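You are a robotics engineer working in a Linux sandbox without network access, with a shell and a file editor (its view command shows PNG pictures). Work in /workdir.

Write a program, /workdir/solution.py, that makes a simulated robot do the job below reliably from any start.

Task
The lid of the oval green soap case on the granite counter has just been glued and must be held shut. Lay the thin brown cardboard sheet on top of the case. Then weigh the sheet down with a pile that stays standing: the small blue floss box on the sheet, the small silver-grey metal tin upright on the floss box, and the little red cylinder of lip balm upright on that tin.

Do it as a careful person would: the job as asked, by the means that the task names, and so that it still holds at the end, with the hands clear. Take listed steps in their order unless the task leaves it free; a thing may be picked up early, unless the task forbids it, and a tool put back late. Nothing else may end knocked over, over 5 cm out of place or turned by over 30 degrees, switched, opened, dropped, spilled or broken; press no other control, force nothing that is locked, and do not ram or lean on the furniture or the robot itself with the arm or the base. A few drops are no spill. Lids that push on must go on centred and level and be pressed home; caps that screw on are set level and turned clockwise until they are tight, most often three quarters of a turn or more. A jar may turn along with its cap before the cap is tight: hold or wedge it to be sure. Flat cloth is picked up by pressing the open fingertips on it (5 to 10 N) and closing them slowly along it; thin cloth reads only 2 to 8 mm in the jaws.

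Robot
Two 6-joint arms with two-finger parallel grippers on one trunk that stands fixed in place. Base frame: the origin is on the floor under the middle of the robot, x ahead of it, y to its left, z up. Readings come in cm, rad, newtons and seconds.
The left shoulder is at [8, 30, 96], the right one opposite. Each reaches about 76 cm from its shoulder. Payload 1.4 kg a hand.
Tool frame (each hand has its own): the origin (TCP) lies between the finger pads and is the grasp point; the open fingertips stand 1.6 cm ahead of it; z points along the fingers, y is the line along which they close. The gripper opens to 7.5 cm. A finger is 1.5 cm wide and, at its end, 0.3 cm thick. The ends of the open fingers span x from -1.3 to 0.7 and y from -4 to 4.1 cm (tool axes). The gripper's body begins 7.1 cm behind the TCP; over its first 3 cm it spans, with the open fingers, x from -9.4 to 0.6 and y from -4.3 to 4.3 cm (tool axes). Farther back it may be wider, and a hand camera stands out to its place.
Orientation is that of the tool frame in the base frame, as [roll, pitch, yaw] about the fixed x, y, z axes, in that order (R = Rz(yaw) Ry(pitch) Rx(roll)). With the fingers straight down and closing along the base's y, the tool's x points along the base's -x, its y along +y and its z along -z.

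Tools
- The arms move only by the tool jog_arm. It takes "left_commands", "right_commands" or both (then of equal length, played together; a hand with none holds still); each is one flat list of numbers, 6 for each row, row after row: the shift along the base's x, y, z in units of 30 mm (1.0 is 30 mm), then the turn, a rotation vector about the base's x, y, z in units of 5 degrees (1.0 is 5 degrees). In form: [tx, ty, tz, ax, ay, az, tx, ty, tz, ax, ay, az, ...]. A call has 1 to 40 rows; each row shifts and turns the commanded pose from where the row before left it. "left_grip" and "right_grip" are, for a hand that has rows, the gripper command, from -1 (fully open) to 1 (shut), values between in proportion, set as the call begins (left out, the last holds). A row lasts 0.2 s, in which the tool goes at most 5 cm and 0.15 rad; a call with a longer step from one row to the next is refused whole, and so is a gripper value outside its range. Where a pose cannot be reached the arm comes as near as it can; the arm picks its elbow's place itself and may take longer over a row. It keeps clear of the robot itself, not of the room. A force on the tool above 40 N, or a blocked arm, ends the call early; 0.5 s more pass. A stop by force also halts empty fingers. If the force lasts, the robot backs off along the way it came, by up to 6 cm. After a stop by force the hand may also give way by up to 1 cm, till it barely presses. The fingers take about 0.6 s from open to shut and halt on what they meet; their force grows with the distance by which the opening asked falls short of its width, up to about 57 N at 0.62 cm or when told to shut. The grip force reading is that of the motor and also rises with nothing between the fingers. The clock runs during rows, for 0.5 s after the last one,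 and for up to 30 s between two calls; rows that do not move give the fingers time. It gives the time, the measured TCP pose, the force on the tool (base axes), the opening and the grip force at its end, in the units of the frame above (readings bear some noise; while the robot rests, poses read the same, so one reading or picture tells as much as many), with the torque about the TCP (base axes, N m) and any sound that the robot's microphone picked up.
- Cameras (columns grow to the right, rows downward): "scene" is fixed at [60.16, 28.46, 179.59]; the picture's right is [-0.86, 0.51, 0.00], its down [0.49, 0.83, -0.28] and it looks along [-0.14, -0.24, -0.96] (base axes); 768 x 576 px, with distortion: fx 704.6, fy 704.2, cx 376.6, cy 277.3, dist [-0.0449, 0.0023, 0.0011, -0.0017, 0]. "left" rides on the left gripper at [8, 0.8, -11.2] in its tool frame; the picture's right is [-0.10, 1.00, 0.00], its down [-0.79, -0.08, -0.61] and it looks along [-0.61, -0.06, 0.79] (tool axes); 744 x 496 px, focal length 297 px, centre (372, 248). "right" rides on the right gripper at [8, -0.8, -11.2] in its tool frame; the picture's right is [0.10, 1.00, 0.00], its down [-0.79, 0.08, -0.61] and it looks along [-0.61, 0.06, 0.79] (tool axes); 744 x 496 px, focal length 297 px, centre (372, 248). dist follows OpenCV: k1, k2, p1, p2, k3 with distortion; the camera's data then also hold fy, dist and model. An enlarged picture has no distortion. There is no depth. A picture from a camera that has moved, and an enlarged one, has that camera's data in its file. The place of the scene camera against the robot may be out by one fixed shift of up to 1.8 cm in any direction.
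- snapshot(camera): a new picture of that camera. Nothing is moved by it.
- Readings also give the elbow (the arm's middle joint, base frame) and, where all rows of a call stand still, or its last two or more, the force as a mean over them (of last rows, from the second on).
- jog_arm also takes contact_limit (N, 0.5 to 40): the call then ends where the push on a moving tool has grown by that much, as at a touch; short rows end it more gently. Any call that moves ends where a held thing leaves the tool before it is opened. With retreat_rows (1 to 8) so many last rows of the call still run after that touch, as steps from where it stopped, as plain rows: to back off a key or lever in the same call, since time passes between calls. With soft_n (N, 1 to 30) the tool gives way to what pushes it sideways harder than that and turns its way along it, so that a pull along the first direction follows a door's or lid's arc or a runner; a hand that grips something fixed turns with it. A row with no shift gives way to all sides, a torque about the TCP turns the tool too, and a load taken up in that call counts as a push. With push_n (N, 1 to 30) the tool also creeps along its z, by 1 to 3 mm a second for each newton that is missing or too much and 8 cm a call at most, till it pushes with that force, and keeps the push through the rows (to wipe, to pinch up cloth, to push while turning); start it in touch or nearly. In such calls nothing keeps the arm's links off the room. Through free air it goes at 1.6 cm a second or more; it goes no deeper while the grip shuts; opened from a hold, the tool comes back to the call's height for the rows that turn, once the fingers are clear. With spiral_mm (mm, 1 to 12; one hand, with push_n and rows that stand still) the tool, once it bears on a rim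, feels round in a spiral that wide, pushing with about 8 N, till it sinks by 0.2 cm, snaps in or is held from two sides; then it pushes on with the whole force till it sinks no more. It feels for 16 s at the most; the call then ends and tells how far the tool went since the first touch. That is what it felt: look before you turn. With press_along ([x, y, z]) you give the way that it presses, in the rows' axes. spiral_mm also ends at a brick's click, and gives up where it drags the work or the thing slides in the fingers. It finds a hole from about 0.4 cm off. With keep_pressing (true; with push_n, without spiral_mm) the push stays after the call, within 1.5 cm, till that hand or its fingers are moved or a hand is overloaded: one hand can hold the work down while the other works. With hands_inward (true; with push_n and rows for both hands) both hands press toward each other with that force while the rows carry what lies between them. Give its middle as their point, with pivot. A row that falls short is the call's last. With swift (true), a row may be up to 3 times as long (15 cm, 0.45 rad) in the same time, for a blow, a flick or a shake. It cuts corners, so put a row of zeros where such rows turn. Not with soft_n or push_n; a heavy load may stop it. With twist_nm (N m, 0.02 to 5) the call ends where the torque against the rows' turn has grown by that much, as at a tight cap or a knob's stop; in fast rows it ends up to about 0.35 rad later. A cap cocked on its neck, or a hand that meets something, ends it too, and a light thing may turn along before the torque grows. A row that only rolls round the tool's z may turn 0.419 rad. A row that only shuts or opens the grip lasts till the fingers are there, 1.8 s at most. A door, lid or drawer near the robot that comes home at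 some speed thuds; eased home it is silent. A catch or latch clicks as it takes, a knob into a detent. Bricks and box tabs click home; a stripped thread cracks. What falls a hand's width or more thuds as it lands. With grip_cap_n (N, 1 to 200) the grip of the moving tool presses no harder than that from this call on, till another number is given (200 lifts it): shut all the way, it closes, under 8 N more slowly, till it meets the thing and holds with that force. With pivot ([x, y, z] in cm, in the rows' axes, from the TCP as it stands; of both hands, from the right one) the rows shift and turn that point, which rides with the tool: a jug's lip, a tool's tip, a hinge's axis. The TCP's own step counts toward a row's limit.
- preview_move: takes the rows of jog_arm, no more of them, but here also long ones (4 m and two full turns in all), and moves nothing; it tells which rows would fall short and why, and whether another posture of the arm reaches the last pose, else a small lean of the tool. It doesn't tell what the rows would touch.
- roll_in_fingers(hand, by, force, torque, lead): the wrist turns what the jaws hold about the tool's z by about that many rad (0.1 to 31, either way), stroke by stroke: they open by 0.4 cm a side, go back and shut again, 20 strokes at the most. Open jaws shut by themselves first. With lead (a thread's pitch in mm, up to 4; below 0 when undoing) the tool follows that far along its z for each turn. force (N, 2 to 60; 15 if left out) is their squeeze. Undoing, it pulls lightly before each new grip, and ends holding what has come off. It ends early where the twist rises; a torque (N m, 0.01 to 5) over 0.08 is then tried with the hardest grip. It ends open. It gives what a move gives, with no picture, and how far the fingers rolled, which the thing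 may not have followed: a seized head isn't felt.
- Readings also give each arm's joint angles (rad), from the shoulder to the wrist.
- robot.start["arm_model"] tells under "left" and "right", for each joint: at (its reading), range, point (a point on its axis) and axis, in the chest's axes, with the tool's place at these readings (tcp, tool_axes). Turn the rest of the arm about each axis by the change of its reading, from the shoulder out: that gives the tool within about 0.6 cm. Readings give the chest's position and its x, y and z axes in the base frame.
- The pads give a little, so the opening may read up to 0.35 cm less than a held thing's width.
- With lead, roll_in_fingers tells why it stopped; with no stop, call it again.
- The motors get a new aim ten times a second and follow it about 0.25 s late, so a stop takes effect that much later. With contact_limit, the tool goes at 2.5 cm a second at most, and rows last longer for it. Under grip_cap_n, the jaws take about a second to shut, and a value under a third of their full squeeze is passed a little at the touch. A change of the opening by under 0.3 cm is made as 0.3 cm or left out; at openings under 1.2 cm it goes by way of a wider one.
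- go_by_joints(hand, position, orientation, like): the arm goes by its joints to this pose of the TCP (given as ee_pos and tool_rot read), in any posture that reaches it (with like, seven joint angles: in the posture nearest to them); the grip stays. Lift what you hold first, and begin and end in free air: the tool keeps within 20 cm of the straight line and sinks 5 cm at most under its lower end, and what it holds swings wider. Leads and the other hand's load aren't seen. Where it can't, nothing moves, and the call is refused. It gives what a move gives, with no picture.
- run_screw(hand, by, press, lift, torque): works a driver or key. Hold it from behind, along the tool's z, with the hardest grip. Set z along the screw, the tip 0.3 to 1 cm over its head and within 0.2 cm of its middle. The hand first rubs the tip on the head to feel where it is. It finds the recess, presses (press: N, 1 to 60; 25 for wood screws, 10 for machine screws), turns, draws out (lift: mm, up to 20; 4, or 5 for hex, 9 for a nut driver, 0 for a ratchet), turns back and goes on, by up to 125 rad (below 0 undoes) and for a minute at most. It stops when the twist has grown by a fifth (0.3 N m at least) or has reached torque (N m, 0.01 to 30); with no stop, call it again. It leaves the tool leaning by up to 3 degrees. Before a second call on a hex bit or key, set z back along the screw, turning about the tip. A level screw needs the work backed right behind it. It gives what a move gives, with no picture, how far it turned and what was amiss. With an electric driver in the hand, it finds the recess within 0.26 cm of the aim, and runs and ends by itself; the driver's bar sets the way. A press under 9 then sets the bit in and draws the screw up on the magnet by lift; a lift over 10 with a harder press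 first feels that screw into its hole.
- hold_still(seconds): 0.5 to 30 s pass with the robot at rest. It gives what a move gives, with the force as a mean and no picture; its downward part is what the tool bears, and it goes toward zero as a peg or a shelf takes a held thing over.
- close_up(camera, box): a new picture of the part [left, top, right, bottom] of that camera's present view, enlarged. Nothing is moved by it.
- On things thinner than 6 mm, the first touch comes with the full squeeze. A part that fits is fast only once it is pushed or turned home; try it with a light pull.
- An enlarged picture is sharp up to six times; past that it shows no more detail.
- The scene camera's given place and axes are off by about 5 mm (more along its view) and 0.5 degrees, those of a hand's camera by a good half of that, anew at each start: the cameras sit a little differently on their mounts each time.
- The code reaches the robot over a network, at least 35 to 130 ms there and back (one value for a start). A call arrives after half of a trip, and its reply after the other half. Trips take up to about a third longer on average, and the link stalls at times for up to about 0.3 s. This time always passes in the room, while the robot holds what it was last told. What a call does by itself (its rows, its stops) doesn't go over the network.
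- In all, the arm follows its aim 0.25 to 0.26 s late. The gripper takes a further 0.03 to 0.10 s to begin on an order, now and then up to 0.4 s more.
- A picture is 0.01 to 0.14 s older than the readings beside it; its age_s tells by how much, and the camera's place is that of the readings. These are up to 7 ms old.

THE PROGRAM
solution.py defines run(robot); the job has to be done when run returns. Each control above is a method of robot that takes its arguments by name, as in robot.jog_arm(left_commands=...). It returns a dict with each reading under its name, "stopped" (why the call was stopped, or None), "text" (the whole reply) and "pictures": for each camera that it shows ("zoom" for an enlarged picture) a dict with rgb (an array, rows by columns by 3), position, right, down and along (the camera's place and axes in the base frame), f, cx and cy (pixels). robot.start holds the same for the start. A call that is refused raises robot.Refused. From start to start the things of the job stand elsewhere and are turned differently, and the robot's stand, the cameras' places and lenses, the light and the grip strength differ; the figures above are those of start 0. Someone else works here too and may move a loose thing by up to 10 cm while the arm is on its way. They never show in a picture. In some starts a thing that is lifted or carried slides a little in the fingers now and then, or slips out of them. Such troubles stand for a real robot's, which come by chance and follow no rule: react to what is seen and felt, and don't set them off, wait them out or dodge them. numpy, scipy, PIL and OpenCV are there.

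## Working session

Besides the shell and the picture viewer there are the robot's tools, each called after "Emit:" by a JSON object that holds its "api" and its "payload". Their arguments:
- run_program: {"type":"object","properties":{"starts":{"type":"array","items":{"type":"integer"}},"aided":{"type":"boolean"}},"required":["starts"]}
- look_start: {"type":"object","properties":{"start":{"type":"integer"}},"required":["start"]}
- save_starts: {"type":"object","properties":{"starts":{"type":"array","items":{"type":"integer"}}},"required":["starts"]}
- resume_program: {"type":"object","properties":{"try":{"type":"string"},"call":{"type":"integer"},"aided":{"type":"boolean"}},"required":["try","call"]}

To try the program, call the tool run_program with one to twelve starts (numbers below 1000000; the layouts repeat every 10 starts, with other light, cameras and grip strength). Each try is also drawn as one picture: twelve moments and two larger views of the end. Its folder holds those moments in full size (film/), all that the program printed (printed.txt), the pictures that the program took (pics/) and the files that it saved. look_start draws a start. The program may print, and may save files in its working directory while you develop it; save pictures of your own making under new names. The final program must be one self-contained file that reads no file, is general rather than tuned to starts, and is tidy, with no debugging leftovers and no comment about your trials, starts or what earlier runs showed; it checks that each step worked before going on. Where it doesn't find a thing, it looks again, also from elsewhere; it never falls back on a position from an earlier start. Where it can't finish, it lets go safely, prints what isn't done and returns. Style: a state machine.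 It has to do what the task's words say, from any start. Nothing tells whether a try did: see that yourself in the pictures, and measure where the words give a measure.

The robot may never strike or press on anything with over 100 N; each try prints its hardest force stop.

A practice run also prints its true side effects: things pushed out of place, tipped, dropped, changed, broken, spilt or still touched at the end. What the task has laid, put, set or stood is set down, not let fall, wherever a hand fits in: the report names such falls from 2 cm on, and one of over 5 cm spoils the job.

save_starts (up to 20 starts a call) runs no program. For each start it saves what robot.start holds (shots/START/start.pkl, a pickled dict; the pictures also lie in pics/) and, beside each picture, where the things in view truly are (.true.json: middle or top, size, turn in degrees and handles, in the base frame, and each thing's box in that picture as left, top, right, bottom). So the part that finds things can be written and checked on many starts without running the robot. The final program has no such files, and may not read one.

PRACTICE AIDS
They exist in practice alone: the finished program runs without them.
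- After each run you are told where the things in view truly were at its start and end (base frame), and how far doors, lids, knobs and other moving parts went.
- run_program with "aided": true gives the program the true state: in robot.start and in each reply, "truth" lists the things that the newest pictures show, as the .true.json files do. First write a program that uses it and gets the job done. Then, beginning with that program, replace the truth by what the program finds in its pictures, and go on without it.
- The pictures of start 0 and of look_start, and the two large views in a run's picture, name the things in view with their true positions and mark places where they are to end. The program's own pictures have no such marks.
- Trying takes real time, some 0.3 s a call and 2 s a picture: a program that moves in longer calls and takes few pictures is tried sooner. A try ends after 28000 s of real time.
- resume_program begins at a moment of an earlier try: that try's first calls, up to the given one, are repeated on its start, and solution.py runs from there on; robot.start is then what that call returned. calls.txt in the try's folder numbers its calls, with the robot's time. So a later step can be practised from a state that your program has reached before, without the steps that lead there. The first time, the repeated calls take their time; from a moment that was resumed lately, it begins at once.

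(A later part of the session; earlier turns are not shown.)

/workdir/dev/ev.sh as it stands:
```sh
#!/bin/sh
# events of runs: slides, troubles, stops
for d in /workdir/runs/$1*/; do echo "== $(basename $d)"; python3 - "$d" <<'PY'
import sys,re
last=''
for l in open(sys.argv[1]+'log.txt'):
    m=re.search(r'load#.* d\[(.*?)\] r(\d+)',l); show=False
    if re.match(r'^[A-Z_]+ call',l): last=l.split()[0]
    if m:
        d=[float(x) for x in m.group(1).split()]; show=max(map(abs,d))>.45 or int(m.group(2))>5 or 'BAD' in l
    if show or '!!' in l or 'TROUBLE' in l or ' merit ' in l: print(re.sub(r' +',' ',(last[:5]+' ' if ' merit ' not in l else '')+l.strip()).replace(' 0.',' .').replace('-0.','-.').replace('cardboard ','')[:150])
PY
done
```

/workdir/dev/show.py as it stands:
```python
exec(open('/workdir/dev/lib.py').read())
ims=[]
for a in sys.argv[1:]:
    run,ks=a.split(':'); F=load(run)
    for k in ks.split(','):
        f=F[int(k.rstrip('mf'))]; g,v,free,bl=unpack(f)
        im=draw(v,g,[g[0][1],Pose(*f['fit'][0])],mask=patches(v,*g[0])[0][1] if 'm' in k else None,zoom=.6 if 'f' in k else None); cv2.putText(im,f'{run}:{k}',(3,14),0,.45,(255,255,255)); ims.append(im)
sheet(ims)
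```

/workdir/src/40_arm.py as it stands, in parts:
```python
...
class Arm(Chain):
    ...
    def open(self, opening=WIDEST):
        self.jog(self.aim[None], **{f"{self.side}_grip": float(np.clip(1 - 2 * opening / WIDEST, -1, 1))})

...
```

Emit:
{"api": "run_program", "payload": {"starts": [300,301,302,303,304,305,306,307,308,309]}}

```text
start 300: the program ran to its end; ended at 396 s after 283 calls; force stops 0; side effects: none; picture: runs/019_start300/film.png
truly, at the start (base frame, cm): cardboard sheet middle [55.5, 3.2, 86.2], turned -90.0 degrees; soap box middle [65.8, -4.8, 88.0], turned -94.0 degrees; floss box middle [58.0, 32.0, 87.5], turned -90.0 degrees; small tin middle [57.5, 24.7, 89.5], turned -158.0 degrees; lip balm middle [59.0, 14.1, 89.0], turned -90.0 degrees; body lotion bottle middle [60.0, 41.0, 93.3], turned -40.0 degrees; body lotion pump middle [59.7, 40.6, 103.0], slid to -0.0 (shut 0.0, open 1.3); hand wash bottle middle [67.5, 41.2, 91.8], turned -10.0 degrees; hand wash pump middle [67.4, 40.9, 100.0], slid to -0.0 (shut 0.0, open 1.3); soap tub middle [78.5, 38.6, 89.0], turned -90.0 degrees; round soap cake middle [78.5, 38.6, 90.5], turned -90.0 degrees
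truly, at the end (base frame, cm): cardboard sheet middle [65.8, -4.8, 90.2], turned -48.0 degrees; soap box middle [65.8, -4.8, 88.0], turned -94.0 degrees; floss box middle [65.8, -4.6, 91.9], turned -121.0 degrees; small tin middle [66.0, -5.0, 96.9], turned -156.0 degrees; lip balm middle [66.3, -5.0, 103.4], turned -99.0 degrees; body lotion pump middle [59.7, 40.6, 103.0], slid to -0.0 (shut 0.0, open 1.3); body lotion bottle middle [60.0, 41.0, 93.3], turned -40.0 degrees; hand wash pump middle [67.4, 40.9, 100.0], slid to -0.0 (shut 0.0, open 1.3)
truly, parts that move: body lotion pump slides from 0 (shut) to 13 (open) mm: -0 at the start, -0 to -0 on the way, -0 at the end; hand wash pump slides from 0 (shut) to 13 (open) mm: -0 at the start, -0 to -0 on the way, -0 at the end; washbasin tap turns from 0 (shut) to 120 (open) degrees: 0 at the start, 0 to 0 on the way, 0 at the end
REACH: the tin is no longer where it was
stacked 5 setbacks 1 detours 0 calls 283 real 1195s

start 301: the program ran to its end; ended at 423 s after 298 calls; force stops 0; side effects: none; picture: runs/019_start301/film.png
truly, at the start (base frame, cm): cardboard sheet middle [45.5, 18.2, 86.2], turned -90.0 degrees; soap box middle [64.0, 10.1, 88.0], turned 179.0 degrees; floss box middle [53.3, 48.0, 87.5], turned -86.0 degrees; small tin middle [51.9, 36.1, 89.5], turned 13.0 degrees; lip balm middle [49.0, 29.1, 89.0], turned -90.0 degrees; body lotion bottle middle [50.0, 56.0, 93.3], turned -40.0 degrees; body lotion pump middle [49.7, 55.6, 103.0], slid to -0.0 (shut 0.0, open 1.3); hand wash bottle middle [57.5, 56.2, 91.8], turned -10.0 degrees; hand wash pump middle [57.4, 55.9, 100.0], slid to -0.0 (shut 0.0, open 1.3); stand mirror glass middle [56.5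, -37.5, 58.5], turned to 0.0 degrees (shut -30.0, open 45.0); soap tub middle [68.5, 53.6, 89.0], turned -90.0 degrees; round soap cake middle [68.5, 53.6, 90.5], turned -90.0 degrees; cleaning alcohol bottle middle [64.5, -45.2, 64.4], turned -100.0 degrees; bag of rags middle [60.8, -54.8, 66.5]; wooden box middle [46.5, -48.2, 55.0], turned -87.0 degrees; stand mirror middle [56.3, -37.5, 54.3], turned -82.0 degrees
truly, at the end (base frame, cm): cardboard sheet middle [63.9, 10.0, 90.2], turned -57.0 degrees; soap box middle [64.0, 10.1, 88.0], turned 179.0 degrees; floss box middle [63.8, 10.0, 91.9], turned 162.0 degrees; small tin middle [64.2, 9.9, 96.9], turned 26.0 degrees; lip balm middle [64.3, 9.6, 103.4], turned -127.0 degrees; body lotion pump middle [49.7, 55.6, 103.0], slid to -0.0 (shut 0.0, open 1.3); body lotion bottle middle [50.0, 56.0, 93.3], turned -40.0 degrees; hand wash pump middle [57.4, 55.9, 100.0], slid to -0.0 (shut 0.0, open 1.3); hand wash bottle middle [57.5, 56.2, 91.8], turned -10.0 degrees
truly, parts that move: body lotion pump slides from 0 (shut) to 13 (open) mm: -0 at the start, -0 to -0 on the way, -0 at the end; hand wash pump slides from 0 (shut) to 13 (open) mm: -0 at the start, -0 to -0 on the way, -0 at the end; stand mirror glass turns from -30 (shut) to 45 (open) degrees: 0 at the start, 0 to 0 on the way, 0 at the end; washbasin tap turns from 0 (shut) to 120 (open) degrees: 0 at the start, 0 to 0 on the way, 0 at the end
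stacked 5 setbacks 0 detours 1 calls 298 real 1279s

start 302: the program ran to its end; ended at 412 s after 273 calls; force stops 0; side effects: none; picture: runs/019_start302/film.png
truly, at the start (base frame, cm): cardboard sheet middle [45.5, 3.2, 86.2], turned -90.0 degrees; soap box middle [60.3, -3.1, 88.0], turned 6.0 degrees; floss box middle [49.0, 31.4, 87.5], turned 2.0 degrees; small tin middle [46.7, 23.4, 89.5], turned 58.0 degrees; lip balm middle [49.0, 14.1, 89.0], turned -90.0 degrees; body lotion bottle middle [50.0, 41.0, 93.3], turned -40.0 degrees; body lotion pump middle [49.7, 40.6, 103.0], slid to -0.0 (shut 0.0, open 1.3); hand wash bottle middle [57.5, 41.2, 91.8], turned -10.0 degrees; hand wash pump middle [57.4, 40.9, 100.0], slid to -0.0 (shut 0.0, open 1.3); soap tub middle [68.5, 38.6, 89.0], turned -90.0 degrees; round soap cake middle [68.5, 38.6, 90.5], turned -90.0 degrees; lid middle [64.5, -60.2, 77.7], turned -100.0 degrees; stand mirror glass middle [56.5, -52.5, 58.5], turned to 0.0 degrees (shut -30.0, open 45.0)
truly, at the end (base frame, cm): cardboard sheet middle [60.4, -3.0, 90.2], turned -95.0 degrees; soap box middle [60.3, -3.1, 88.0], turned 6.0 degrees; floss box middle [60.2, -2.9, 91.9], turned -29.0 degrees; small tin middle [60.2, -3.0, 96.9], turned 2.0 degrees; lip balm middle [60.2, -2.9, 103.4], turned -95.0 degrees; body lotion pump middle [49.7, 40.6, 103.0], slid to -0.0 (shut 0.0, open 1.3); body lotion bottle middle [50.0, 41.0, 93.3], turned -40.0 degrees; hand wash pump middle [57.4, 40.9, 100.0], slid to -0.0 (shut 0.0, open 1.3); hand wash bottle middle [57.5, 41.2, 91.8], turned -10.0 degrees
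truly, parts that move: body lotion pump slides from 0 (shut) to 13 (open) mm: -0 at the start, -0 to -0 on the way, -0 at the end; hand wash pump slides from 0 (shut) to 13 (open) mm: -0 at the start, -0 to -0 on the way, -0 at the end; stand mirror glass turns from -30 (shut) to 45 (open) degrees: 0 at the start, 0 to 0 on the way, 0 at the end; washbasin tap turns from 0 (shut) to 120 (open) degrees: 0 at the start, 0 to 0 on the way, 0 at the end
stacked 5 setbacks 0 detours 1 calls 273 real 1266s

start 303: the program ran to its end; ended at 368 s after 260 calls; force stops 0; side effects: none; picture: runs/019_start303/film.png
truly, at the start (base frame, cm): cardboard sheet middle [45.5, 8.2, 86.2], turned -90.0 degrees; soap box middle [66.1, -0.1, 88.0], turned 157.0 degrees; floss box middle [45.7, 36.5, 87.5], turned 131.0 degrees; small tin middle [56.6, 35.6, 89.5], turned 64.0 degrees; lip balm middle [49.0, 19.1, 89.0], turned -90.0 degrees; body lotion bottle middle [50.0, 46.0, 93.3], turned -40.0 degrees; body lotion pump middle [49.7, 45.6, 103.0], slid to -0.0 (shut 0.0, open 1.3); hand wash bottle middle [57.5, 46.2, 91.8], turned -10.0 degrees; hand wash pump middle [57.4, 45.9, 100.0], slid to -0.0 (shut 0.0, open 1.3); soap tub middle [68.5, 43.6, 89.0], turned -90.0 degrees; round soap cake middle [68.5, 43.6, 90.5], turned -90.0 degrees; lid middle [64.5, -55.2, 77.7], turned -100.0 degrees; stand mirror glass middle [56.5, -47.5, 58.5], turned to 0.0 degrees (shut -30.0, open 45.0); cleaning alcohol bottle middle [64.5, -55.2, 64.4], turned -100.0 degrees; stand mirror middle [56.3, -47.5, 54.3], turned -82.0 degrees
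truly, at the end (base frame, cm): cardboard sheet middle [66.3, -0.4, 90.2], turned -44.0 degrees; soap box middle [66.1, -0.1, 88.0], turned 157.0 degrees; floss box middle [65.7, -0.5, 91.9], turned 64.0 degrees; small tin middle [66.0, -0.8, 96.9], turned 28.0 degrees; lip balm middle [66.0, -1.0, 103.4], turned -93.0 degrees; body lotion pump middle [49.7, 45.6, 103.0], slid to -0.0 (shut 0.0, open 1.3); body lotion bottle middle [50.0, 46.0, 93.3], turned -40.0 degrees; hand wash pump middle [57.4, 45.9, 100.0], slid to -0.0 (shut 0.0, open 1.3); hand wash bottle middle [57.5, 46.2, 91.8], turned -10.0 degrees
truly, parts that move: body lotion pump slides from 0 (shut) to 13 (open) mm: -0 at the start, -0 to -0 on the way, -0 at the end; hand wash pump slides from 0 (shut) to 13 (open) mm: -0 at the start, -0 to -0 on the way, -0 at the end; stand mirror glass turns from -30 (shut) to 45 (open) degrees: 0 at the start, 0 to 0 on the way, 0 at the end; washbasin tap turns from 0 (shut) to 120 (open) degrees: 0 at the start, 0 to 0 on the way, 0 at the end
stacked 5 setbacks 0 detours 0 calls 260 real 1153s

start 304: the program ran to its end; ended at 353 s after 252 calls; force stops 0; side effects: none; picture: runs/019_start304/film.png
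truly, at the start (base frame, cm): cardboard sheet middle [50.5, 18.2, 86.2], turned -90.0 degrees; soap box middle [63.4, 9.5, 88.0], turned 99.0 degrees; floss box middle [51.4, 46.1, 87.5], turned -104.0 degrees; small tin middle [55.4, 34.6, 89.5], turned 90.0 degrees; lip balm middle [54.0, 29.1, 89.0], turned -90.0 degrees; body lotion bottle middle [55.0, 56.0, 93.3], turned -40.0 degrees; body lotion pump middle [54.7, 55.6, 103.0], slid to -0.0 (shut 0.0, open 1.3); hand wash bottle middle [62.5, 56.2, 91.8], turned -10.0 degrees; stand mirror glass middle [61.5, -37.5, 58.5], turned to 0.0 degrees (shut -30.0, open 45.0); wooden box middle [51.5, -48.2, 55.0], turned -87.0 degrees; soap tub middle [73.5, 53.6, 89.0], turned -90.0 degrees; bag of rags middle [65.8, -54.8, 66.5]; cleaning alcohol bottle middle [69.5, -45.2, 64.4], turned -100.0 degrees; stand mirror middle [61.3, -37.5, 54.3], turned -82.0 degrees
truly, at the end (base frame, cm): cardboard sheet middle [63.6, 9.4, 90.2], turned -56.0 degrees; soap box middle [63.4, 9.5, 88.0], turned 99.0 degrees; floss box middle [63.6, 9.5, 91.9], turned -100.0 degrees; small tin middle [63.4, 9.7, 96.9], turned 9.0 degrees; lip balm middle [63.4, 9.6, 103.4], turned -109.0 degrees; body lotion pump middle [54.7, 55.6, 103.0], slid to -0.0 (shut 0.0, open 1.3); body lotion bottle middle [55.0, 56.0, 93.3], turned -40.0 degrees
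truly, parts that move: body lotion pump slides from 0 (shut) to 13 (open) mm: -0 at the start, -0 to -0 on the way, -0 at the end; stand mirror glass turns from -30 (shut) to 45 (open) degrees: 0 at the start, 0 to 0 on the way, 0 at the end; washbasin tap turns from 0 (shut) to 120 (open) degrees: 0 at the start, 0 to 0 on the way, 0 at the end; hand wash pump slides from 0 (shut) to 13 (open) mm: -0 at the start, -0 to -0 on the way, -0 at the end
stacked 5 setbacks 0 detours 0 calls 252 real 1099s

start 305: the program ran to its end; ended at 463 s after 372 calls; force stops 0; side effects: none; picture: runs/019_start305/film.png
truly, at the start (base frame, cm): cardboard sheet middle [40.5, 8.2, 86.2], turned -90.0 degrees; soap box middle [58.2, -1.0, 88.0], turned -17.0 degrees; floss box middle [43.9, 36.0, 87.5], turned 164.0 degrees; small tin middle [46.8, 26.3, 89.5], turned -129.0 degrees; lip balm middle [44.0, 19.1, 89.0], turned -90.0 degrees; body lotion bottle middle [45.0, 46.0, 93.3], turned -40.0 degrees; body lotion pump middle [44.7, 45.6, 103.0], slid to -0.0 (shut 0.0, open 1.3); hand wash bottle middle [52.5, 46.2, 91.8], turned -10.0 degrees; hand wash pump middle [52.4, 45.9, 100.0], slid to -0.0 (shut 0.0, open 1.3); lid middle [59.5, -55.2, 77.7], turned -100.0 degrees; soap tub middle [63.5, 43.6, 89.0], turned -90.0 degrees; round soap cake middle [63.5, 43.6, 90.5], turned -90.0 degrees; stand mirror glass middle [51.5, -47.5, 58.5], turned to 0.0 degrees (shut -30.0, open 45.0); cleaning alcohol bottle middle [59.5, -55.2, 64.4], turned -100.0 degrees; stand mirror middle [51.3, -47.5, 54.3], turned -82.0 degrees; rag middle [81.8, -30.8, 78.6], its own corners [[81.1, -25.6, 76.6], [88.7, -28.6, 76.6], [78.6, -38.5, 78.6],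 [83.2, -34.3, 77.3]], 38% lying open
truly, at the end (base frame, cm): cardboard sheet middle [58.3, -1.0, 90.2], turned -82.0 degrees; soap box middle [58.2, -1.0, 88.0], turned -17.0 degrees; floss box middle [57.4, -0.8, 91.9], turned 62.0 degrees; small tin middle [57.3, -1.1, 96.9], turned -139.0 degrees; lip balm middle [57.3, -1.0, 103.4], turned -140.0 degrees; body lotion pump middle [44.7, 45.6, 103.0], slid to -0.0 (shut 0.0, open 1.3); body lotion bottle middle [45.0, 46.0, 93.3], turned -40.0 degrees; hand wash pump middle [52.4, 45.9, 100.0], slid to -0.0 (shut 0.0, open 1.3); hand wash bottle middle [52.5, 46.2, 91.8], turned -10.0 degrees; round soap cake middle [63.5, 43.6, 90.5], turned -90.0 degrees; soap tub middle [63.5, 43.6, 89.0], turned -90.0 degrees
truly, parts that move: body lotion pump slides from 0 (shut) to 13 (open) mm: -0 at the start, -0 to -0 on the way, -0 at the end; hand wash pump slides from 0 (shut) to 13 (open) mm: -0 at the start, -0 to -0 on the way, -0 at the end; stand mirror glass turns from -30 (shut) to 45 (open) degrees: 0 at the start, 0 to 0 on the way, 0 at the end; washbasin tap turns from 0 (shut) to 120 (open) degrees: 0 at the start, 0 to 0 on the way, 0 at the end
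REACH: the floss box is no longer where it was
CARRY: the floss box is no longer where it was
CARRY: the floss box is no longer where it was
CARRY: the floss box is no longer where it was
stacked 5 setbacks 4 detours 0 calls 372 real 1394s

start 306: the program ran to its end; ended at 420 s after 292 calls; force stops 0; side effects: none; picture: runs/019_start306/film.png
truly, at the start (base frame, cm): cardboard sheet middle [40.5, 8.2, 86.2], turned -90.0 degrees; soap box middle [53.2, -0.1, 88.0], turned -10.0 degrees; floss box middle [47.5, 29.7, 87.5], turned 5.0 degrees; small tin middle [40.3, 27.1, 89.5], turned 84.0 degrees; lip balm middle [44.0, 19.1, 89.0], turned -90.0 degrees; body lotion bottle middle [45.0, 46.0, 93.3], turned -40.0 degrees; body lotion pump middle [44.7, 45.6, 103.0], slid to -0.0 (shut 0.0, open 1.3); hand wash bottle middle [52.5, 46.2, 91.8], turned -10.0 degrees; lid middle [59.5, -55.2, 77.7], turned -100.0 degrees; soap tub middle [63.5, 43.6, 89.0], turned -90.0 degrees; round soap cake middle [63.5, 43.6, 90.5], turned -90.0 degrees; stand mirror glass middle [51.5, -47.5, 58.5], turned to 0.0 degrees (shut -30.0, open 45.0); cleaning alcohol bottle middle [59.5, -55.2, 64.4], turned -100.0 degrees; rag middle [81.8, -30.8, 78.6], its own corners [[81.1, -25.6, 76.6], [88.7, -28.6, 76.6], [78.6, -38.5, 78.6], [83.2, -34.3, 77.3]], 38% lying open; stand mirror middle [51.3, -47.5, 54.3], turned -82.0 degrees; cotton pad pack middle [82.5, -39.3, 85.7], turned -102.0 degrees
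truly, at the end (base frame, cm): cardboard sheet middle [53.4, -0.2, 90.2], turned -37.0 degrees; soap box middle [53.2, -0.1, 88.0], turned -10.0 degrees; floss box middle [53.3, -0.4, 91.9], turned -10.0 degrees; small tin middle [53.5, -0.4, 96.9], turned 79.0 degrees; lip balm middle [53.5, -0.5, 103.4], turned -129.0 degrees; body lotion pump middle [44.7, 45.6, 103.0], slid to -0.0 (shut 0.0, open 1.3); body lotion bottle middle [45.0, 46.0, 93.3], turned -40.0 degrees; hand wash bottle middle [52.5, 46.2, 91.8], turned -10.0 degrees; round soap cake middle [63.5, 43.6, 90.5], turned -90.0 degrees
truly, parts that move: body lotion pump slides from 0 (shut) to 13 (open) mm: -0 at the start, -0 to -0 on the way, -0 at the end; stand mirror glass turns from -30 (shut) to 45 (open) degrees: 0 at the start, 0 to 0 on the way, 0 at the end; washbasin tap turns from 0 (shut) to 120 (open) degrees: 0 at the start, 0 to 0 on the way, 0 at the end; hand wash pump slides from 0 (shut) to 13 (open) mm: -0 at the start, -0 to -0 on the way, -0 at the end
stacked 5 setbacks 0 detours 1 calls 292 real 1282s

start 307: the program ran to its end; ended at 420 s after 283 calls; force stops 0; side effects: none; picture: runs/019_start307/film.png
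truly, at the start (base frame, cm): cardboard sheet middle [45.5, 13.2, 86.2], turned -90.0 degrees; soap box middle [61.0, 6.7, 88.0], turned 11.0 degrees; floss box middle [45.9, 41.9, 87.5], turned 36.0 degrees; small tin middle [45.9, 31.5, 89.5], turned 93.0 degrees; lip balm middle [49.0, 24.1, 89.0], turned -90.0 degrees; body lotion bottle middle [50.0, 51.0, 93.3], turned -40.0 degrees; body lotion pump middle [49.7, 50.6, 103.0], slid to -0.0 (shut 0.0, open 1.3); lid middle [64.5, -50.2, 77.7], turned -100.0 degrees; hand wash bottle middle [57.5, 51.2, 91.8], turned -10.0 degrees; hand wash pump middle [57.4, 50.9, 100.0], slid to -0.0 (shut 0.0, open 1.3); stand mirror glass middle [56.5, -42.5, 58.5], turned to 0.0 degrees (shut -30.0, open 45.0); cleaning alcohol bottle middle [64.5, -50.2, 64.4], turned -100.0 degrees; wooden box middle [46.5, -53.2, 55.0], turned -87.0 degrees; soap tub middle [68.5, 48.6, 89.0], turned -90.0 degrees; round soap cake middle [68.5, 48.6, 90.5], turned -90.0 degrees; bag of rags middle [60.8, -59.8, 66.5]
truly, at the end (base frame, cm): cardboard sheet middle [61.1, 6.7, 90.2], turned -53.0 degrees; soap box middle [61.0, 6.7, 88.0], turned 11.0 degrees; floss box middle [61.0, 6.6, 91.9], turned -32.0 degrees; small tin middle [61.1, 6.8, 96.9], turned 72.0 degrees; lip balm middle [61.3, 6.7, 103.4], turned -122.0 degrees; body lotion pump middle [49.7, 50.6, 103.0], slid to -0.0 (shut 0.0, open 1.3); body lotion bottle middle [50.0, 51.0, 93.3], turned -40.0 degrees; hand wash pump middle [57.4, 50.9, 100.0], slid to -0.0 (shut 0.0, open 1.3); hand wash bottle middle [57.5, 51.2, 91.8], turned -10.0 degrees
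truly, parts that move: body lotion pump slides from 0 (shut) to 13 (open) mm: -0 at the start, -0 to -0 on the way, -0 at the end; hand wash pump slides from 0 (shut) to 13 (open) mm: -0 at the start, -0 to -0 on the way, -0 at the end; stand mirror glass turns from -30 (shut) to 45 (open) degrees: 0 at the start, 0 to 0 on the way, 0 at the end; washbasin tap turns from 0 (shut) to 120 (open) degrees: 0 at the start, 0 to 0 on the way, 0 at the end
stacked 5 setbacks 0 detours 1 calls 283 real 1261s

start 308: the program ran to its end; ended at 368 s after 266 calls; force stops 0; side effects: none; picture: runs/019_start308/film.png
truly, at the start (base frame, cm): cardboard sheet middle [50.5, 13.2, 86.2], turned -90.0 degrees; soap box middle [62.9, 4.6, 88.0], turned -95.0 degrees; floss box middle [51.2, 34.3, 87.5], turned -21.0 degrees; small tin middle [61.1, 40.1, 89.5], turned -26.0 degrees; lip balm middle [54.0, 24.1, 89.0], turned -90.0 degrees; body lotion bottle middle [55.0, 51.0, 93.3], turned -40.0 degrees; body lotion pump middle [54.7, 50.6, 103.0], slid to -0.0 (shut 0.0, open 1.3); hand wash bottle middle [62.5, 51.2, 91.8], turned -10.0 degrees; hand wash pump middle [62.4, 50.9, 100.0], slid to -0.0 (shut 0.0, open 1.3); soap tub middle [73.5, 48.6, 89.0], turned -90.0 degrees; round soap cake middle [73.5, 48.6, 90.5], turned -90.0 degrees; stand mirror glass middle [61.5, -42.5, 58.5], turned to 0.0 degrees (shut -30.0, open 45.0); wooden box middle [51.5, -53.2, 55.0], turned -87.0 degrees; cleaning alcohol bottle middle [69.5, -50.2, 64.4], turned -100.0 degrees; bag of rags middle [65.8, -59.8, 66.5]
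truly, at the end (base frame, cm): cardboard sheet middle [63.0, 4.6, 90.2], turned -85.0 degrees; soap box middle [62.9, 4.6, 88.0], turned -95.0 degrees; floss box middle [62.9, 4.5, 91.9], turned -24.0 degrees; small tin middle [62.9, 4.3, 96.9], turned -70.0 degrees; lip balm middle [62.7, 4.4, 103.4], turned -133.0 degrees; body lotion pump middle [54.7, 50.6, 103.0], slid to -0.0 (shut 0.0, open 1.3); body lotion bottle middle [55.0, 51.0, 93.3], turned -40.0 degrees; hand wash pump middle [62.4, 50.9, 100.0], slid to -0.0 (shut 0.0, open 1.3); hand wash bottle middle [62.5, 51.2, 91.8], turned -10.0 degrees
truly, parts that move: body lotion pump slides from 0 (shut) to 13 (open) mm: -0 at the start, -0 to -0 on the way, -0 at the end; hand wash pump slides from 0 (shut) to 13 (open) mm: -0 at the start, -0 to -0 on the way, -0 at the end; stand mirror glass turns from -30 (shut) to 45 (open) degrees: 0 at the start, 0 to 0 on the way, 0 at the end; washbasin tap turns from 0 (shut) to 120 (open) degrees: 0 at the start, 0 to 0 on the way, 0 at the end
CARRY: the left arm was stopped: stopped in row 7 (left hand): the held thing left the tool; the commanded pose is now the measured one
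stacked 5 setbacks 1 detours 0 calls 266 real 1133s

start 309: the program ran to its end; ended at 450 s after 297 calls; force stops 0; side effects: none; picture: runs/019_start309/film.png
truly, at the start (base frame, cm): cardboard sheet middle [55.5, 3.2, 86.2], turned -90.0 degrees; soap box middle [70.4, -4.5, 88.0], turned -109.0 degrees; floss box middle [60.5, 31.9, 87.5], turned -10.0 degrees; small tin middle [56.3, 21.9, 89.5], turned 6.0 degrees; lip balm middle [59.0, 14.1, 89.0], turned -90.0 degrees; body lotion bottle middle [60.0, 41.0, 93.3], turned -40.0 degrees; body lotion pump middle [59.7, 40.6, 103.0], slid to -0.0 (shut 0.0, open 1.3); hand wash bottle middle [67.5, 41.2, 91.8], turned -10.0 degrees; hand wash pump middle [67.4, 40.9, 100.0], slid to -0.0 (shut 0.0, open 1.3); soap tub middle [78.5, 38.6, 89.0], turned -90.0 degrees; round soap cake middle [78.5, 38.6, 90.5], turned -90.0 degrees
truly, at the end (base frame, cm): cardboard sheet middle [70.6, -4.3, 90.2], turned -48.0 degrees; soap box middle [70.4, -4.5, 88.0], turned -109.0 degrees; floss box middle [70.3, -4.4, 91.9], turned -68.0 degrees; small tin middle [70.3, -4.4, 96.9], turned -3.0 degrees; lip balm middle [70.3, -4.4, 103.4], turned -99.0 degrees; body lotion pump middle [59.7, 40.6, 103.0], slid to -0.0 (shut 0.0, open 1.3); body lotion bottle middle [60.0, 41.0, 93.3], turned -40.0 degrees; hand wash pump middle [67.4, 40.9, 100.0], slid to -0.0 (shut 0.0, open 1.3)
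truly, parts that move: body lotion pump slides from 0 (shut) to 13 (open) mm: -0 at the start, -0 to -0 on the way, -0 at the end; hand wash pump slides from 0 (shut) to 13 (open) mm: -0 at the start, -0 to -0 on the way, -0 at the end; washbasin tap turns from 0 (shut) to 120 (open) degrees: 0 at the start, 0 to 0 on the way, 0 at the end
stacked 5 setbacks 0 detours 1 calls 297 real 1376s
```

```bash
cd /workdir && cp -r src src_019 && dev/ev.sh 019 | cut -c1-150
```

```text
== 019_start300
sheet right merit -1.75 yaw -1 pitch 78 spot [64.41 -6.3 88.03] goal tilt 3 grip [-7.5 5. 1.1]
floss box left merit -1.79 yaw -0 pitch 65 spot [64.46 -6.27 88.43] goal tilt 0 grip [1.2 . 2.3]
REACH TROUBLE the tin is no longer where it was
floss box left merit -1.72 yaw -0 pitch 70 spot [64.49 -6.31 88.43] goal tilt 0 grip [0. . 2.3]
tin left merit -.54 yaw -30 pitch 75 spot [64.44 -6.09 91.43] goal tilt 0 grip [0. . 4.2]
GRASP load#408 t=293 at [54.9 18.8 89.8] d[-.5 .3 -1.7] r2 e0.89 c0.74 tilt 2 w4.7 g12.1
lip balm right merit -.36 yaw 30 pitch 70 spot [64.65 -6.43 98.43] goal tilt 0 grip [0. . 3.6]
CARRY load#529 t=368 at [60.4 8.3 97.6] d[-.1 -.1 -.5] r0 e0.78 c0.99 tilt 0 w3.07 g12.2
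== 019_start301
sheet right merit -1.94 yaw 20 pitch 78 spot [62.78 10.86 88.74] goal tilt 3 grip [-7.5 5. 1.1]
CARRY load#117 t=115 at [52.1 2.9 93. ] d[ .6 -.1 .1] r3 e0.61 c0.99 tilt 6 w0.37 g13.3
tin left merit -.27 yaw -30 pitch 50 spot [45.28 9.56 84.74] goal tilt 0 grip [0. . 4.2]
floss box left merit -1.40 yaw 94 pitch 50 spot [62.85 10.7 89.14] goal tilt 0 grip [0. . 2.3]
tin left merit -.14 yaw -28 pitch 55 spot [62.6 10.77 92.14] goal tilt 0 grip [0. . 4.2]
lip balm left merit -.30 yaw 20 pitch 60 spot [63.04 10.7 99.14] goal tilt 0 grip [0. . 3.6]
== 019_start302
sheet right merit -2.60 yaw 0 pitch 78 spot [60.72 -4.3 89.43] goal tilt 12 grip [-7.5 5. 1.1]
CARRY load#113 t=116 at [48.2 -9.4 95.9] d[ .5 -.3 -.1] r3 e0.88 c0.99 tilt 12 w0.36 g19.1
tin left merit -.20 yaw 10 pitch 50 spot [47.28 -4.36 85.43] goal tilt 0 grip [0. . 4.2]
floss box left merit -1.03 yaw 3 pitch 65 spot [60.8 -4.26 89.83] goal tilt 0 grip [0. . 2.3]
tin right merit -.08 yaw 30 pitch 50 spot [60.67 -4.13 92.83] goal tilt 0 grip [0. . 4.2]
lip balm right merit -.20 yaw 30 pitch 60 spot [60.7 -4.17 99.83] goal tilt 0 grip [0. . 3.6]
== 019_start303
sheet right merit -1.90 yaw 10 pitch 78 spot [66.62 .33 89.16] goal tilt 3 grip [-7.5 5. 1.1]
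floss box left merit -.91 yaw 41 pitch 65 spot [66.84 .08 89.56] goal tilt 0 grip [0. . 2.3]
tin left merit -.99 yaw 10 pitch 65 spot [66.33 -.05 92.56] goal tilt 0 grip [0. . 5.2]
lip balm right merit -.43 yaw 30 pitch 75 spot [66.56 -.27 99.56] goal tilt 0 grip [0. . 3.6]
== 019_start304
sheet right merit -1.60 yaw 19 pitch 78 spot [64.6 8.72 90.61] goal tilt 3 grip [-7.5 5. 1.1]
floss box left merit -.73 yaw -15 pitch 55 spot [64.82 8.64 91.01] goal tilt 0 grip [0. . 2.3]
tin left merit -.87 yaw 60 pitch 50 spot [64.78 8.81 94.01] goal tilt 0 grip [0. . 5.2]
lip balm left merit -.28 yaw 0 pitch 60 spot [ 64.61 9.07 101.01] goal tilt 0 grip [0. . 3.6]
== 019_start305
sheet left merit -2.53 yaw -10 pitch 78 spot [58.6 1.28 90.38] goal tilt 3 grip [-7.5 5. 1.1]
CARRY load#103 t=103 at [41.6 -2.3 95. ] d[ .5 -.2 -. ] r4 e0.87 c1.00 tilt 8 w0.35 g16.8
floss box left merit -.84 yaw -15 pitch 50 spot [58.68 1.25 90.78] goal tilt 0 grip [0. . 2.3]
REACH TROUBLE the floss box is no longer where it was
floss box left merit -1.04 yaw 78 pitch 45 spot [58.68 1.25 90.78] goal tilt 0 grip [0. . 2.3]
tin left merit -.29 yaw -50 pitch 50 spot [57.76 1.45 93.78] goal tilt 0 grip [0. . 4.2]
CARRY TROUBLE the floss box is no longer where it was
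CARRY TROUBLE the floss box is no longer where it was
CARRY TROUBLE the floss box is no longer where it was
lip balm right merit -.44 yaw 80 pitch 55 spot [ 57.63 1.17 100.78] goal tilt 0 grip [0. . 3.6]
== 019_start306
sheet right merit -2.58 yaw 9 pitch 78 spot [53.83 1.73 89.44] goal tilt 3 grip [-7.5 5. 1.1]
CARRY load#100 t=122 at [36.7 -1.9 92.9] d[-.3 -.6 .2] r0 e0.89 c0.91 tilt 14 w0.35 g16.4
tin left merit -.17 yaw 10 pitch 50 spot [42.48 13.08 85.44] goal tilt 0 grip [0. . 4.2]
SET_D load#270 t=231 at [42.8 12.9 89.7] d[-. -. .] r0 e0.39 c0.75 BAD tilt 0 w4.73 g14.2
floss box left merit -.64 yaw 5 pitch 50 spot [54.04 1.63 89.84] goal tilt 0 grip [0. . 2.3]
tin right merit -.09 yaw 25 pitch 50 spot [53.94 1.38 92.84] goal tilt 0 grip [0. . 4.2]
lip balm left merit -.20 yaw 10 pitch 55 spot [54.21 1.3 99.84] goal tilt 0 grip [0. . 3.6]
== 019_start307
sheet right merit -2.05 yaw 19 pitch 78 spot [59.75 7.46 89.21] goal tilt 3 grip [-7.5 5. 1.1]
tin left merit -.12 yaw 0 pitch 50 spot [45.6 5. 85.21] goal tilt 0 grip [0. . 4.2]
floss box left merit -.64 yaw 36 pitch 50 spot [59.88 7.43 89.61] goal tilt 0 grip [0. . 2.3]
tin left merit -.10 yaw -22 pitch 50 spot [59.79 7.37 92.61] goal tilt 0 grip [0. . 4.2]
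lip balm left merit -.26 yaw 10 pitch 60 spot [60.11 7.58 99.61] goal tilt 0 grip [0. . 3.6]
== 019_start308
sheet left merit -1.67 yaw -0 pitch 78 spot [63.1 3.13 89.65] goal tilt 3 grip [-7.5 5. 1.1]
floss box left merit -.66 yaw -21 pitch 50 spot [63.15 3.08 90.05] goal tilt 0 grip [0. . 2.3]
CARRY !! stopped stopped in row 7 (left hand): the held thing left the tool; the commanded pose is now the measured one
CARRY !! at [51.62 32.91 96.52] opening .0 over counter 10.9
CARRY TROUBLE the left arm was stopped: stopped in row 7 (left hand): the held thing left the tool; the commanded pose is now the measured one
floss box left merit -1.01 yaw -22 pitch 65 spot [63.14 3.08 90.05] goal tilt 0 grip [0. . 2.3]
tin left merit -.18 yaw 20 pitch 55 spot [63.05 3.07 93.05] goal tilt 0 grip [0. . 4.2]
CARRY load#391 t=278 at [55.2 24.8 99.4] d[-. -. -.7] r0 e0.56 c0.92 tilt 1 w4.69 g15.1
lip balm left merit -.32 yaw 20 pitch 65 spot [ 63.12 2.9 100.05] goal tilt 0 grip [0. . 3.6]
== 019_start309
sheet right merit -1.62 yaw -0 pitch 78 spot [70.34 -4.72 89.64] goal tilt 3 grip [-7.5 5. 1.1]
floss box left merit -1.52 yaw -10 pitch 80 spot [57.92 -5.56 85.64] goal tilt 0 grip [1.2 . 2.3]
SET_D load#288 t=240 at [57.2 -5.1 88. ] d[0.1 . .3] r13 e0.70 c0.30 BAD tilt 13 w6.17 g14.2
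floss box right merit -1.04 yaw 67 pitch 65 spot [70.45 -4.6 90.04] goal tilt 0 grip [0. . 2.3]
tin right merit -.77 yaw 30 pitch 80 spot [70.18 -4.64 93.04] goal tilt 0 grip [0. . 4.2]
CARRY load#483 t=365 at [ 70.5 -4.6 100.6] d[ . . -.8] r0 e0.61 c0.67 tilt 0 w4.67 g14.9
lip balm right merit -.53 yaw 30 pitch 80 spot [ 70.18 -4.71 100.04] goal tilt 0 grip [0. . 3.6]
```

View /workdir/runs/019_start305/film.png

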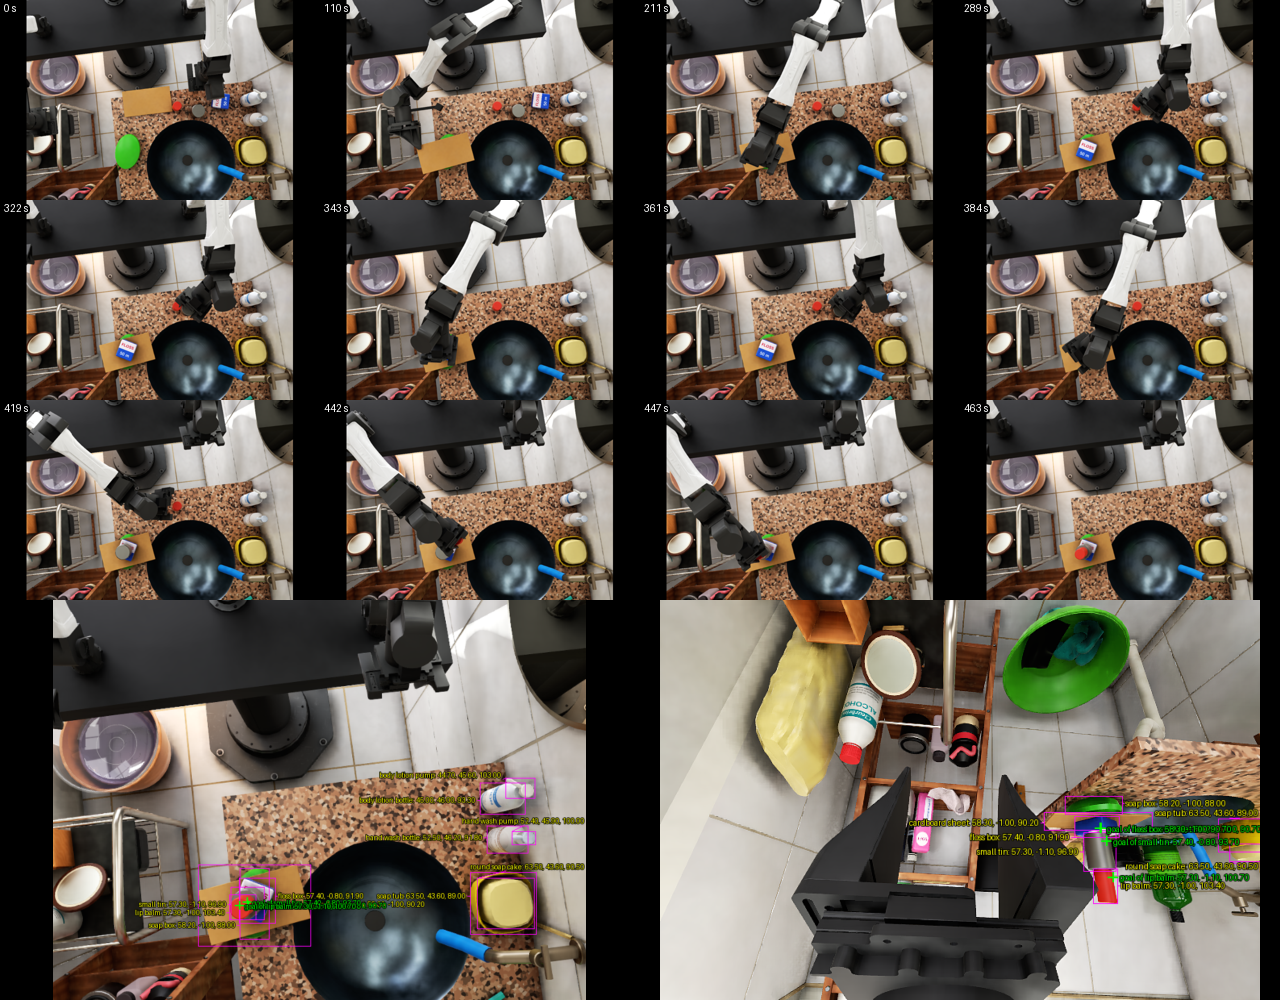

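```bash
cd /workdir && grep -n -B12 "TROUBLE the floss" runs/019_start305/log.txt | grep -E "floss|TROUBLE|load#|locate" | cut -c1-170 | sed 's/  */ /g'
```

```text
114- fit#183 scene floss boxx1 d[0.43 1.54 0. ] r[ 0. 0. -5.] e0.20 c0.37 v1.00 GONE
119- locate left ok doubt 0.13 d[-0.01 0.02 0. ] r[0. 0. 0.]
121- fit#192 hand floss boxx1 d[-0.29 1.22 -0.34] r[ 0. 0. -0.] e0.39 c0.74 v1.00 BAD
122- fit#193 scene floss boxx1 d[-1.02 -0.23 0. ] r[ 0. 0. -5.5] e0.40 c0.34 v0.88 GONE
126: TROUBLE the floss box is no longer where it was
272- locate left ok doubt 0.06 d[ 0. 0. -0.] r[-0. -0. 0.]
273- load#426 t=268 at [ 45.7 16.3 101.6] d[ 0. -0. 0.] r0 e0.71 c0.83 tilt 5 w4.71 g12.5 
275- locate left ok doubt 0.07 d[ 0. 0. -0.] r[0. 0. 0.]
276- load#436 t=271 at [ 53.1 9.3 102.8] d[-0. 0. -0.] r0 e0.66 c0.88 tilt 3 w4.71 g12.5 
279- fit#443 hand floss boxx1 d[ 0.22 -0.3 -0.17] r[0. 0. 0.5] e0.87 c0.55 v0.82
280- locate left ok doubt 0.08 d[-0. -0. -0.01] r[ 0. 0. -0.]
281- load#446 t=275 at [ 57.9 1.4 101.5] d[-0. 0. -0.] r0 e0.84 c0.92 tilt 0 w4.71 g12.6 
283- fit#453 hand floss boxx1 d[ 0.06 -0.02 -0.05] r[0. 0. 0.3] e1.00 c0.31 v0.76 GONE
284: TROUBLE the floss box is no longer where it was
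314- fit#509 hand floss boxx1 d[-0.14 0.2 -0.28] r[ 0. 0. -0.1] e0.87 c0.91 v0.15 BAD
315- locate left ok doubt 0.06 d[ 0. 0.01 -0. ] r[-0. -0. 0.]
316- load#512 t=300 at [ 45.2 16.5 100.5] d[ 0. -0. -0.] r0 e0.71 c0.90 tilt 2 w4.71 g12.5 
318- locate left ok doubt 0.06 d[ 0.01 0. -0. ] r[0. 0. 0.]
319- load#522 t=304 at [ 53.3 9.7 102.6] d[-0. 0. -0.] r0 e0.68 c0.90 tilt 2 w4.71 g12.6 
321- fit#529 hand floss boxx1 d[ 0.09 -0.29 -0.04] r[0. 0. 0.3] e0.98 c0.74 v0.62
322- locate left ok doubt 0.08 d[ 0. 0. -0.] r[0. 0. 0.]
323- load#532 t=308 at [ 57.9 1.2 101.5] d[-0. 0. -0.] r0 e0.74 c0.95 tilt 0 w4.71 g12.5 
324- fit#539 hand floss boxx1 d[ 0.01 -0.11 -0.08] r[0. 0. 0.6] e0.88 c0.33 v0.78 GONE
325: TROUBLE the floss box is no longer where it was
360- fit#605 hand floss boxx1 d[ 0.04 -0.06 0.02] r[ 0. 0. -0.5] e0.94 c0.66 v0.55
361- locate left -- doubt 0.06 d[0. 0. 0.] r[0. 0. 0.]
362- load#608 t=339 at [ 53.3 9.6 102.2] d[-0.1 0.1 0.1] r0 e0.74 c0.89 tilt 6 w4.71 g12.6 
365- fit#615 hand floss boxx1 d[ 0.29 -0.27 -0.15] r[0. 0. 0.8] e0.81 c0.56 v0.98
366- locate left -- doubt 0.07 d[0. 0. 0.] r[0. 0. 0.]
367- load#618 t=342 at [ 57.8 1.4 101.8] d[-0.1 0. -0. ] r0 e0.75 c0.89 tilt 0 w4.71 g13.0 
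369- fit#625 hand floss boxx1 d[ 0.01 -0. -0.03] r[0. 0. 0.2] e0.95 c0.25 v0.73 GONE
370: TROUBLE the floss box is no longer where it was
```

```bash
cd /workdir && python3 dev/show.py 019_start305:443,453,453m,625,625m,183 && python3 -c "
from PIL import Image; print(Image.open('dev/m.png').size)"
```

```text
(1488, 660)
```

View /workdir/dev/m.png

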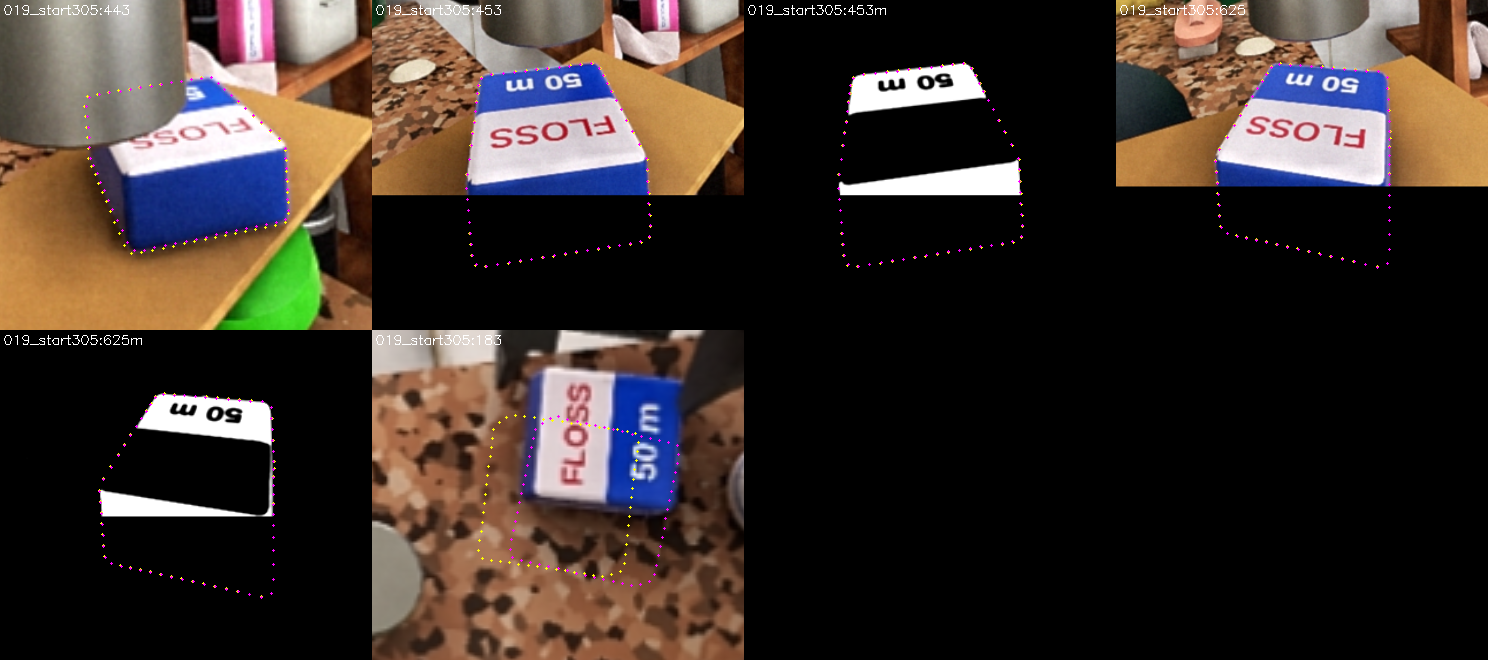

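```bash
cd /workdir && cat dev/lib.py && cat dev/t35.py | head -30 && ls runs | tr '\n' ' '; df -h /workdir | tail -1
```

```text
import sys,pickle,time,json,glob
exec(''.join(open(f).read() for f in sorted(glob.glob('/workdir/src/[0-9]*.py'))))
np.set_printoptions(precision=2,suppress=True,linewidth=190)
_vi=View.__init__
View.__init__=lambda self,picture,gains=None:_vi(self,picture,gains if gains is not None else picture['gains'] if 'gains' in picture else white_gains(picture))
THINGS={t.name:t for t in PILE}
def load(run): return pickle.load(open(glob.glob(f'/workdir/runs/{run}*/fits.pkl')[0],'rb'))
def unpack(f):
    v=View(f['picture']); v.pose=Pose(*f['pose'])
    return [(THINGS[n],Pose(*p)) for n,p in f['group']],v,f['free'],[(Solid(c),Pose(*p)) for c,p in f['blockers']]
def draw(v,group,poses,size=(372,330),mask=None,zoom=None):
    im=v.rgb.copy() if mask is None else np.dstack([(v.colour(mask)*255).astype(np.uint8)]*3)
    c=v.project(group[0][1](group[0][0].solid.corners)); mid=(c.min(0)+c.max(0))/2; k=zoom or min(3,.62*min(size)/np.ptp(c,axis=0).max())
    sg=-1 if v.size[0]==744 else 1
    M=np.array([[sg*k,0,size[0]/2-sg*k*mid[0]],[0,sg*k,size[1]/2-sg*k*mid[1]]]); im=cv2.warpAffine(im,M,size)
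    for pose,col in zip(poses,((255,255,0),(255,0,255))):
        for th,p in group:
            for so,_ in patches(v,th,p):
                for u in v.project(outline(v,so,pose@group[0][1].inverse()@p,60)[0]): cv2.circle(im,tuple(np.rint(M@np.r_[u,1]).astype(int)),1,col,-1)
    return im
def sheet(ims,cols=4,out='/workdir/dev/m.png'):
    ims=ims+[ims[0]*0]*(-len(ims)%cols)
    cv2.imwrite(out,np.vstack([np.hstack(ims[i:i+cols]) for i in range(0,len(ims),cols)])[...,::-1])
exec(open('/workdir/dev/lib.py').read())
# re-fit recorded views with per-camera gains: colour/edge then and now
for run in sys.argv[1:]:
    F=load(run); pics=[];
    for f in F:
        if not any(f['picture'] is p for p in pics): pics.append(f['picture'])
    hand=[f for f in F if f['group'][0][0]=='finger']; G={'scene':white_gains([p for p in pics if p['rgb'].shape[1]==768][0])}
    for side,f in zip(('left','right'),hand): G[side]=white_gains(f['picture'])
    print(run,{k:v.round(2) for k,v in G.items()},G['left'].dtype); st={}
    for k,f in enumerate(F):
        n=f['group'][0][0]
        if n not in THINGS or len(f['group'])>1 or f['fit'][3]<.5 or f['fit'][1]<.45 or f['kind']=='scene' and k%4: continue
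        cam='scene' if f['kind']!='hand' else 'left' if abs(f['picture']['position'][1]-30)<abs(f['picture']['position'][1]+30)-18 else None
        if not cam or k%2: continue
        f['picture']['gains']=G[cam]; g,v,free,bl=unpack(f); fit=fit_outline([(g[0][0],Pose(*f['fit'][0]))],[v],free,bl)
        st.setdefault((n,f['kind']),[]).append((f['fit'][1],fit.edge,f['fit'][2],fit.colour))
    print('   '+' | '.join(f"{n[:5]}/{k[0]} e{np.mean(a,0)[0]:.2f}>{np.mean(a,0)[1]:.2f} c{np.mean(a,0)[2]:.2f}>{np.mean(a,0)[3]:.2f} min{np.min(a,0)[3]:.2f}".replace('0.','.') for (n,k),a in sorted(st.items())))
002_start0 003_start0 004_start0 004_start1 004_start6 004_start9 005_start8 006_start6 008_start1 009_start1 010_start1 010_start4 010_start9 011_start1 011_start8 012_start3 012_start8 013_start0 013_start2 013_start3 013_start8 014_start101 014_start104 014_start105 014_start106 014_start107 014_start109 015_start105 015_start109 015_start3 016_start200 016_start201 016_start202 016_start203 016_start204 016_start205 016_start206 016_start207 016_start208 016_start209 017_start203 017_start210 017_start214 018_start210 018_start213 018_start215 019_start300 019_start301 019_start302 019_start303 019_start304 019_start305 019_start306 019_start307 019_start308 019_start309 /dev/vda        252G   16G   66G  20% /
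```

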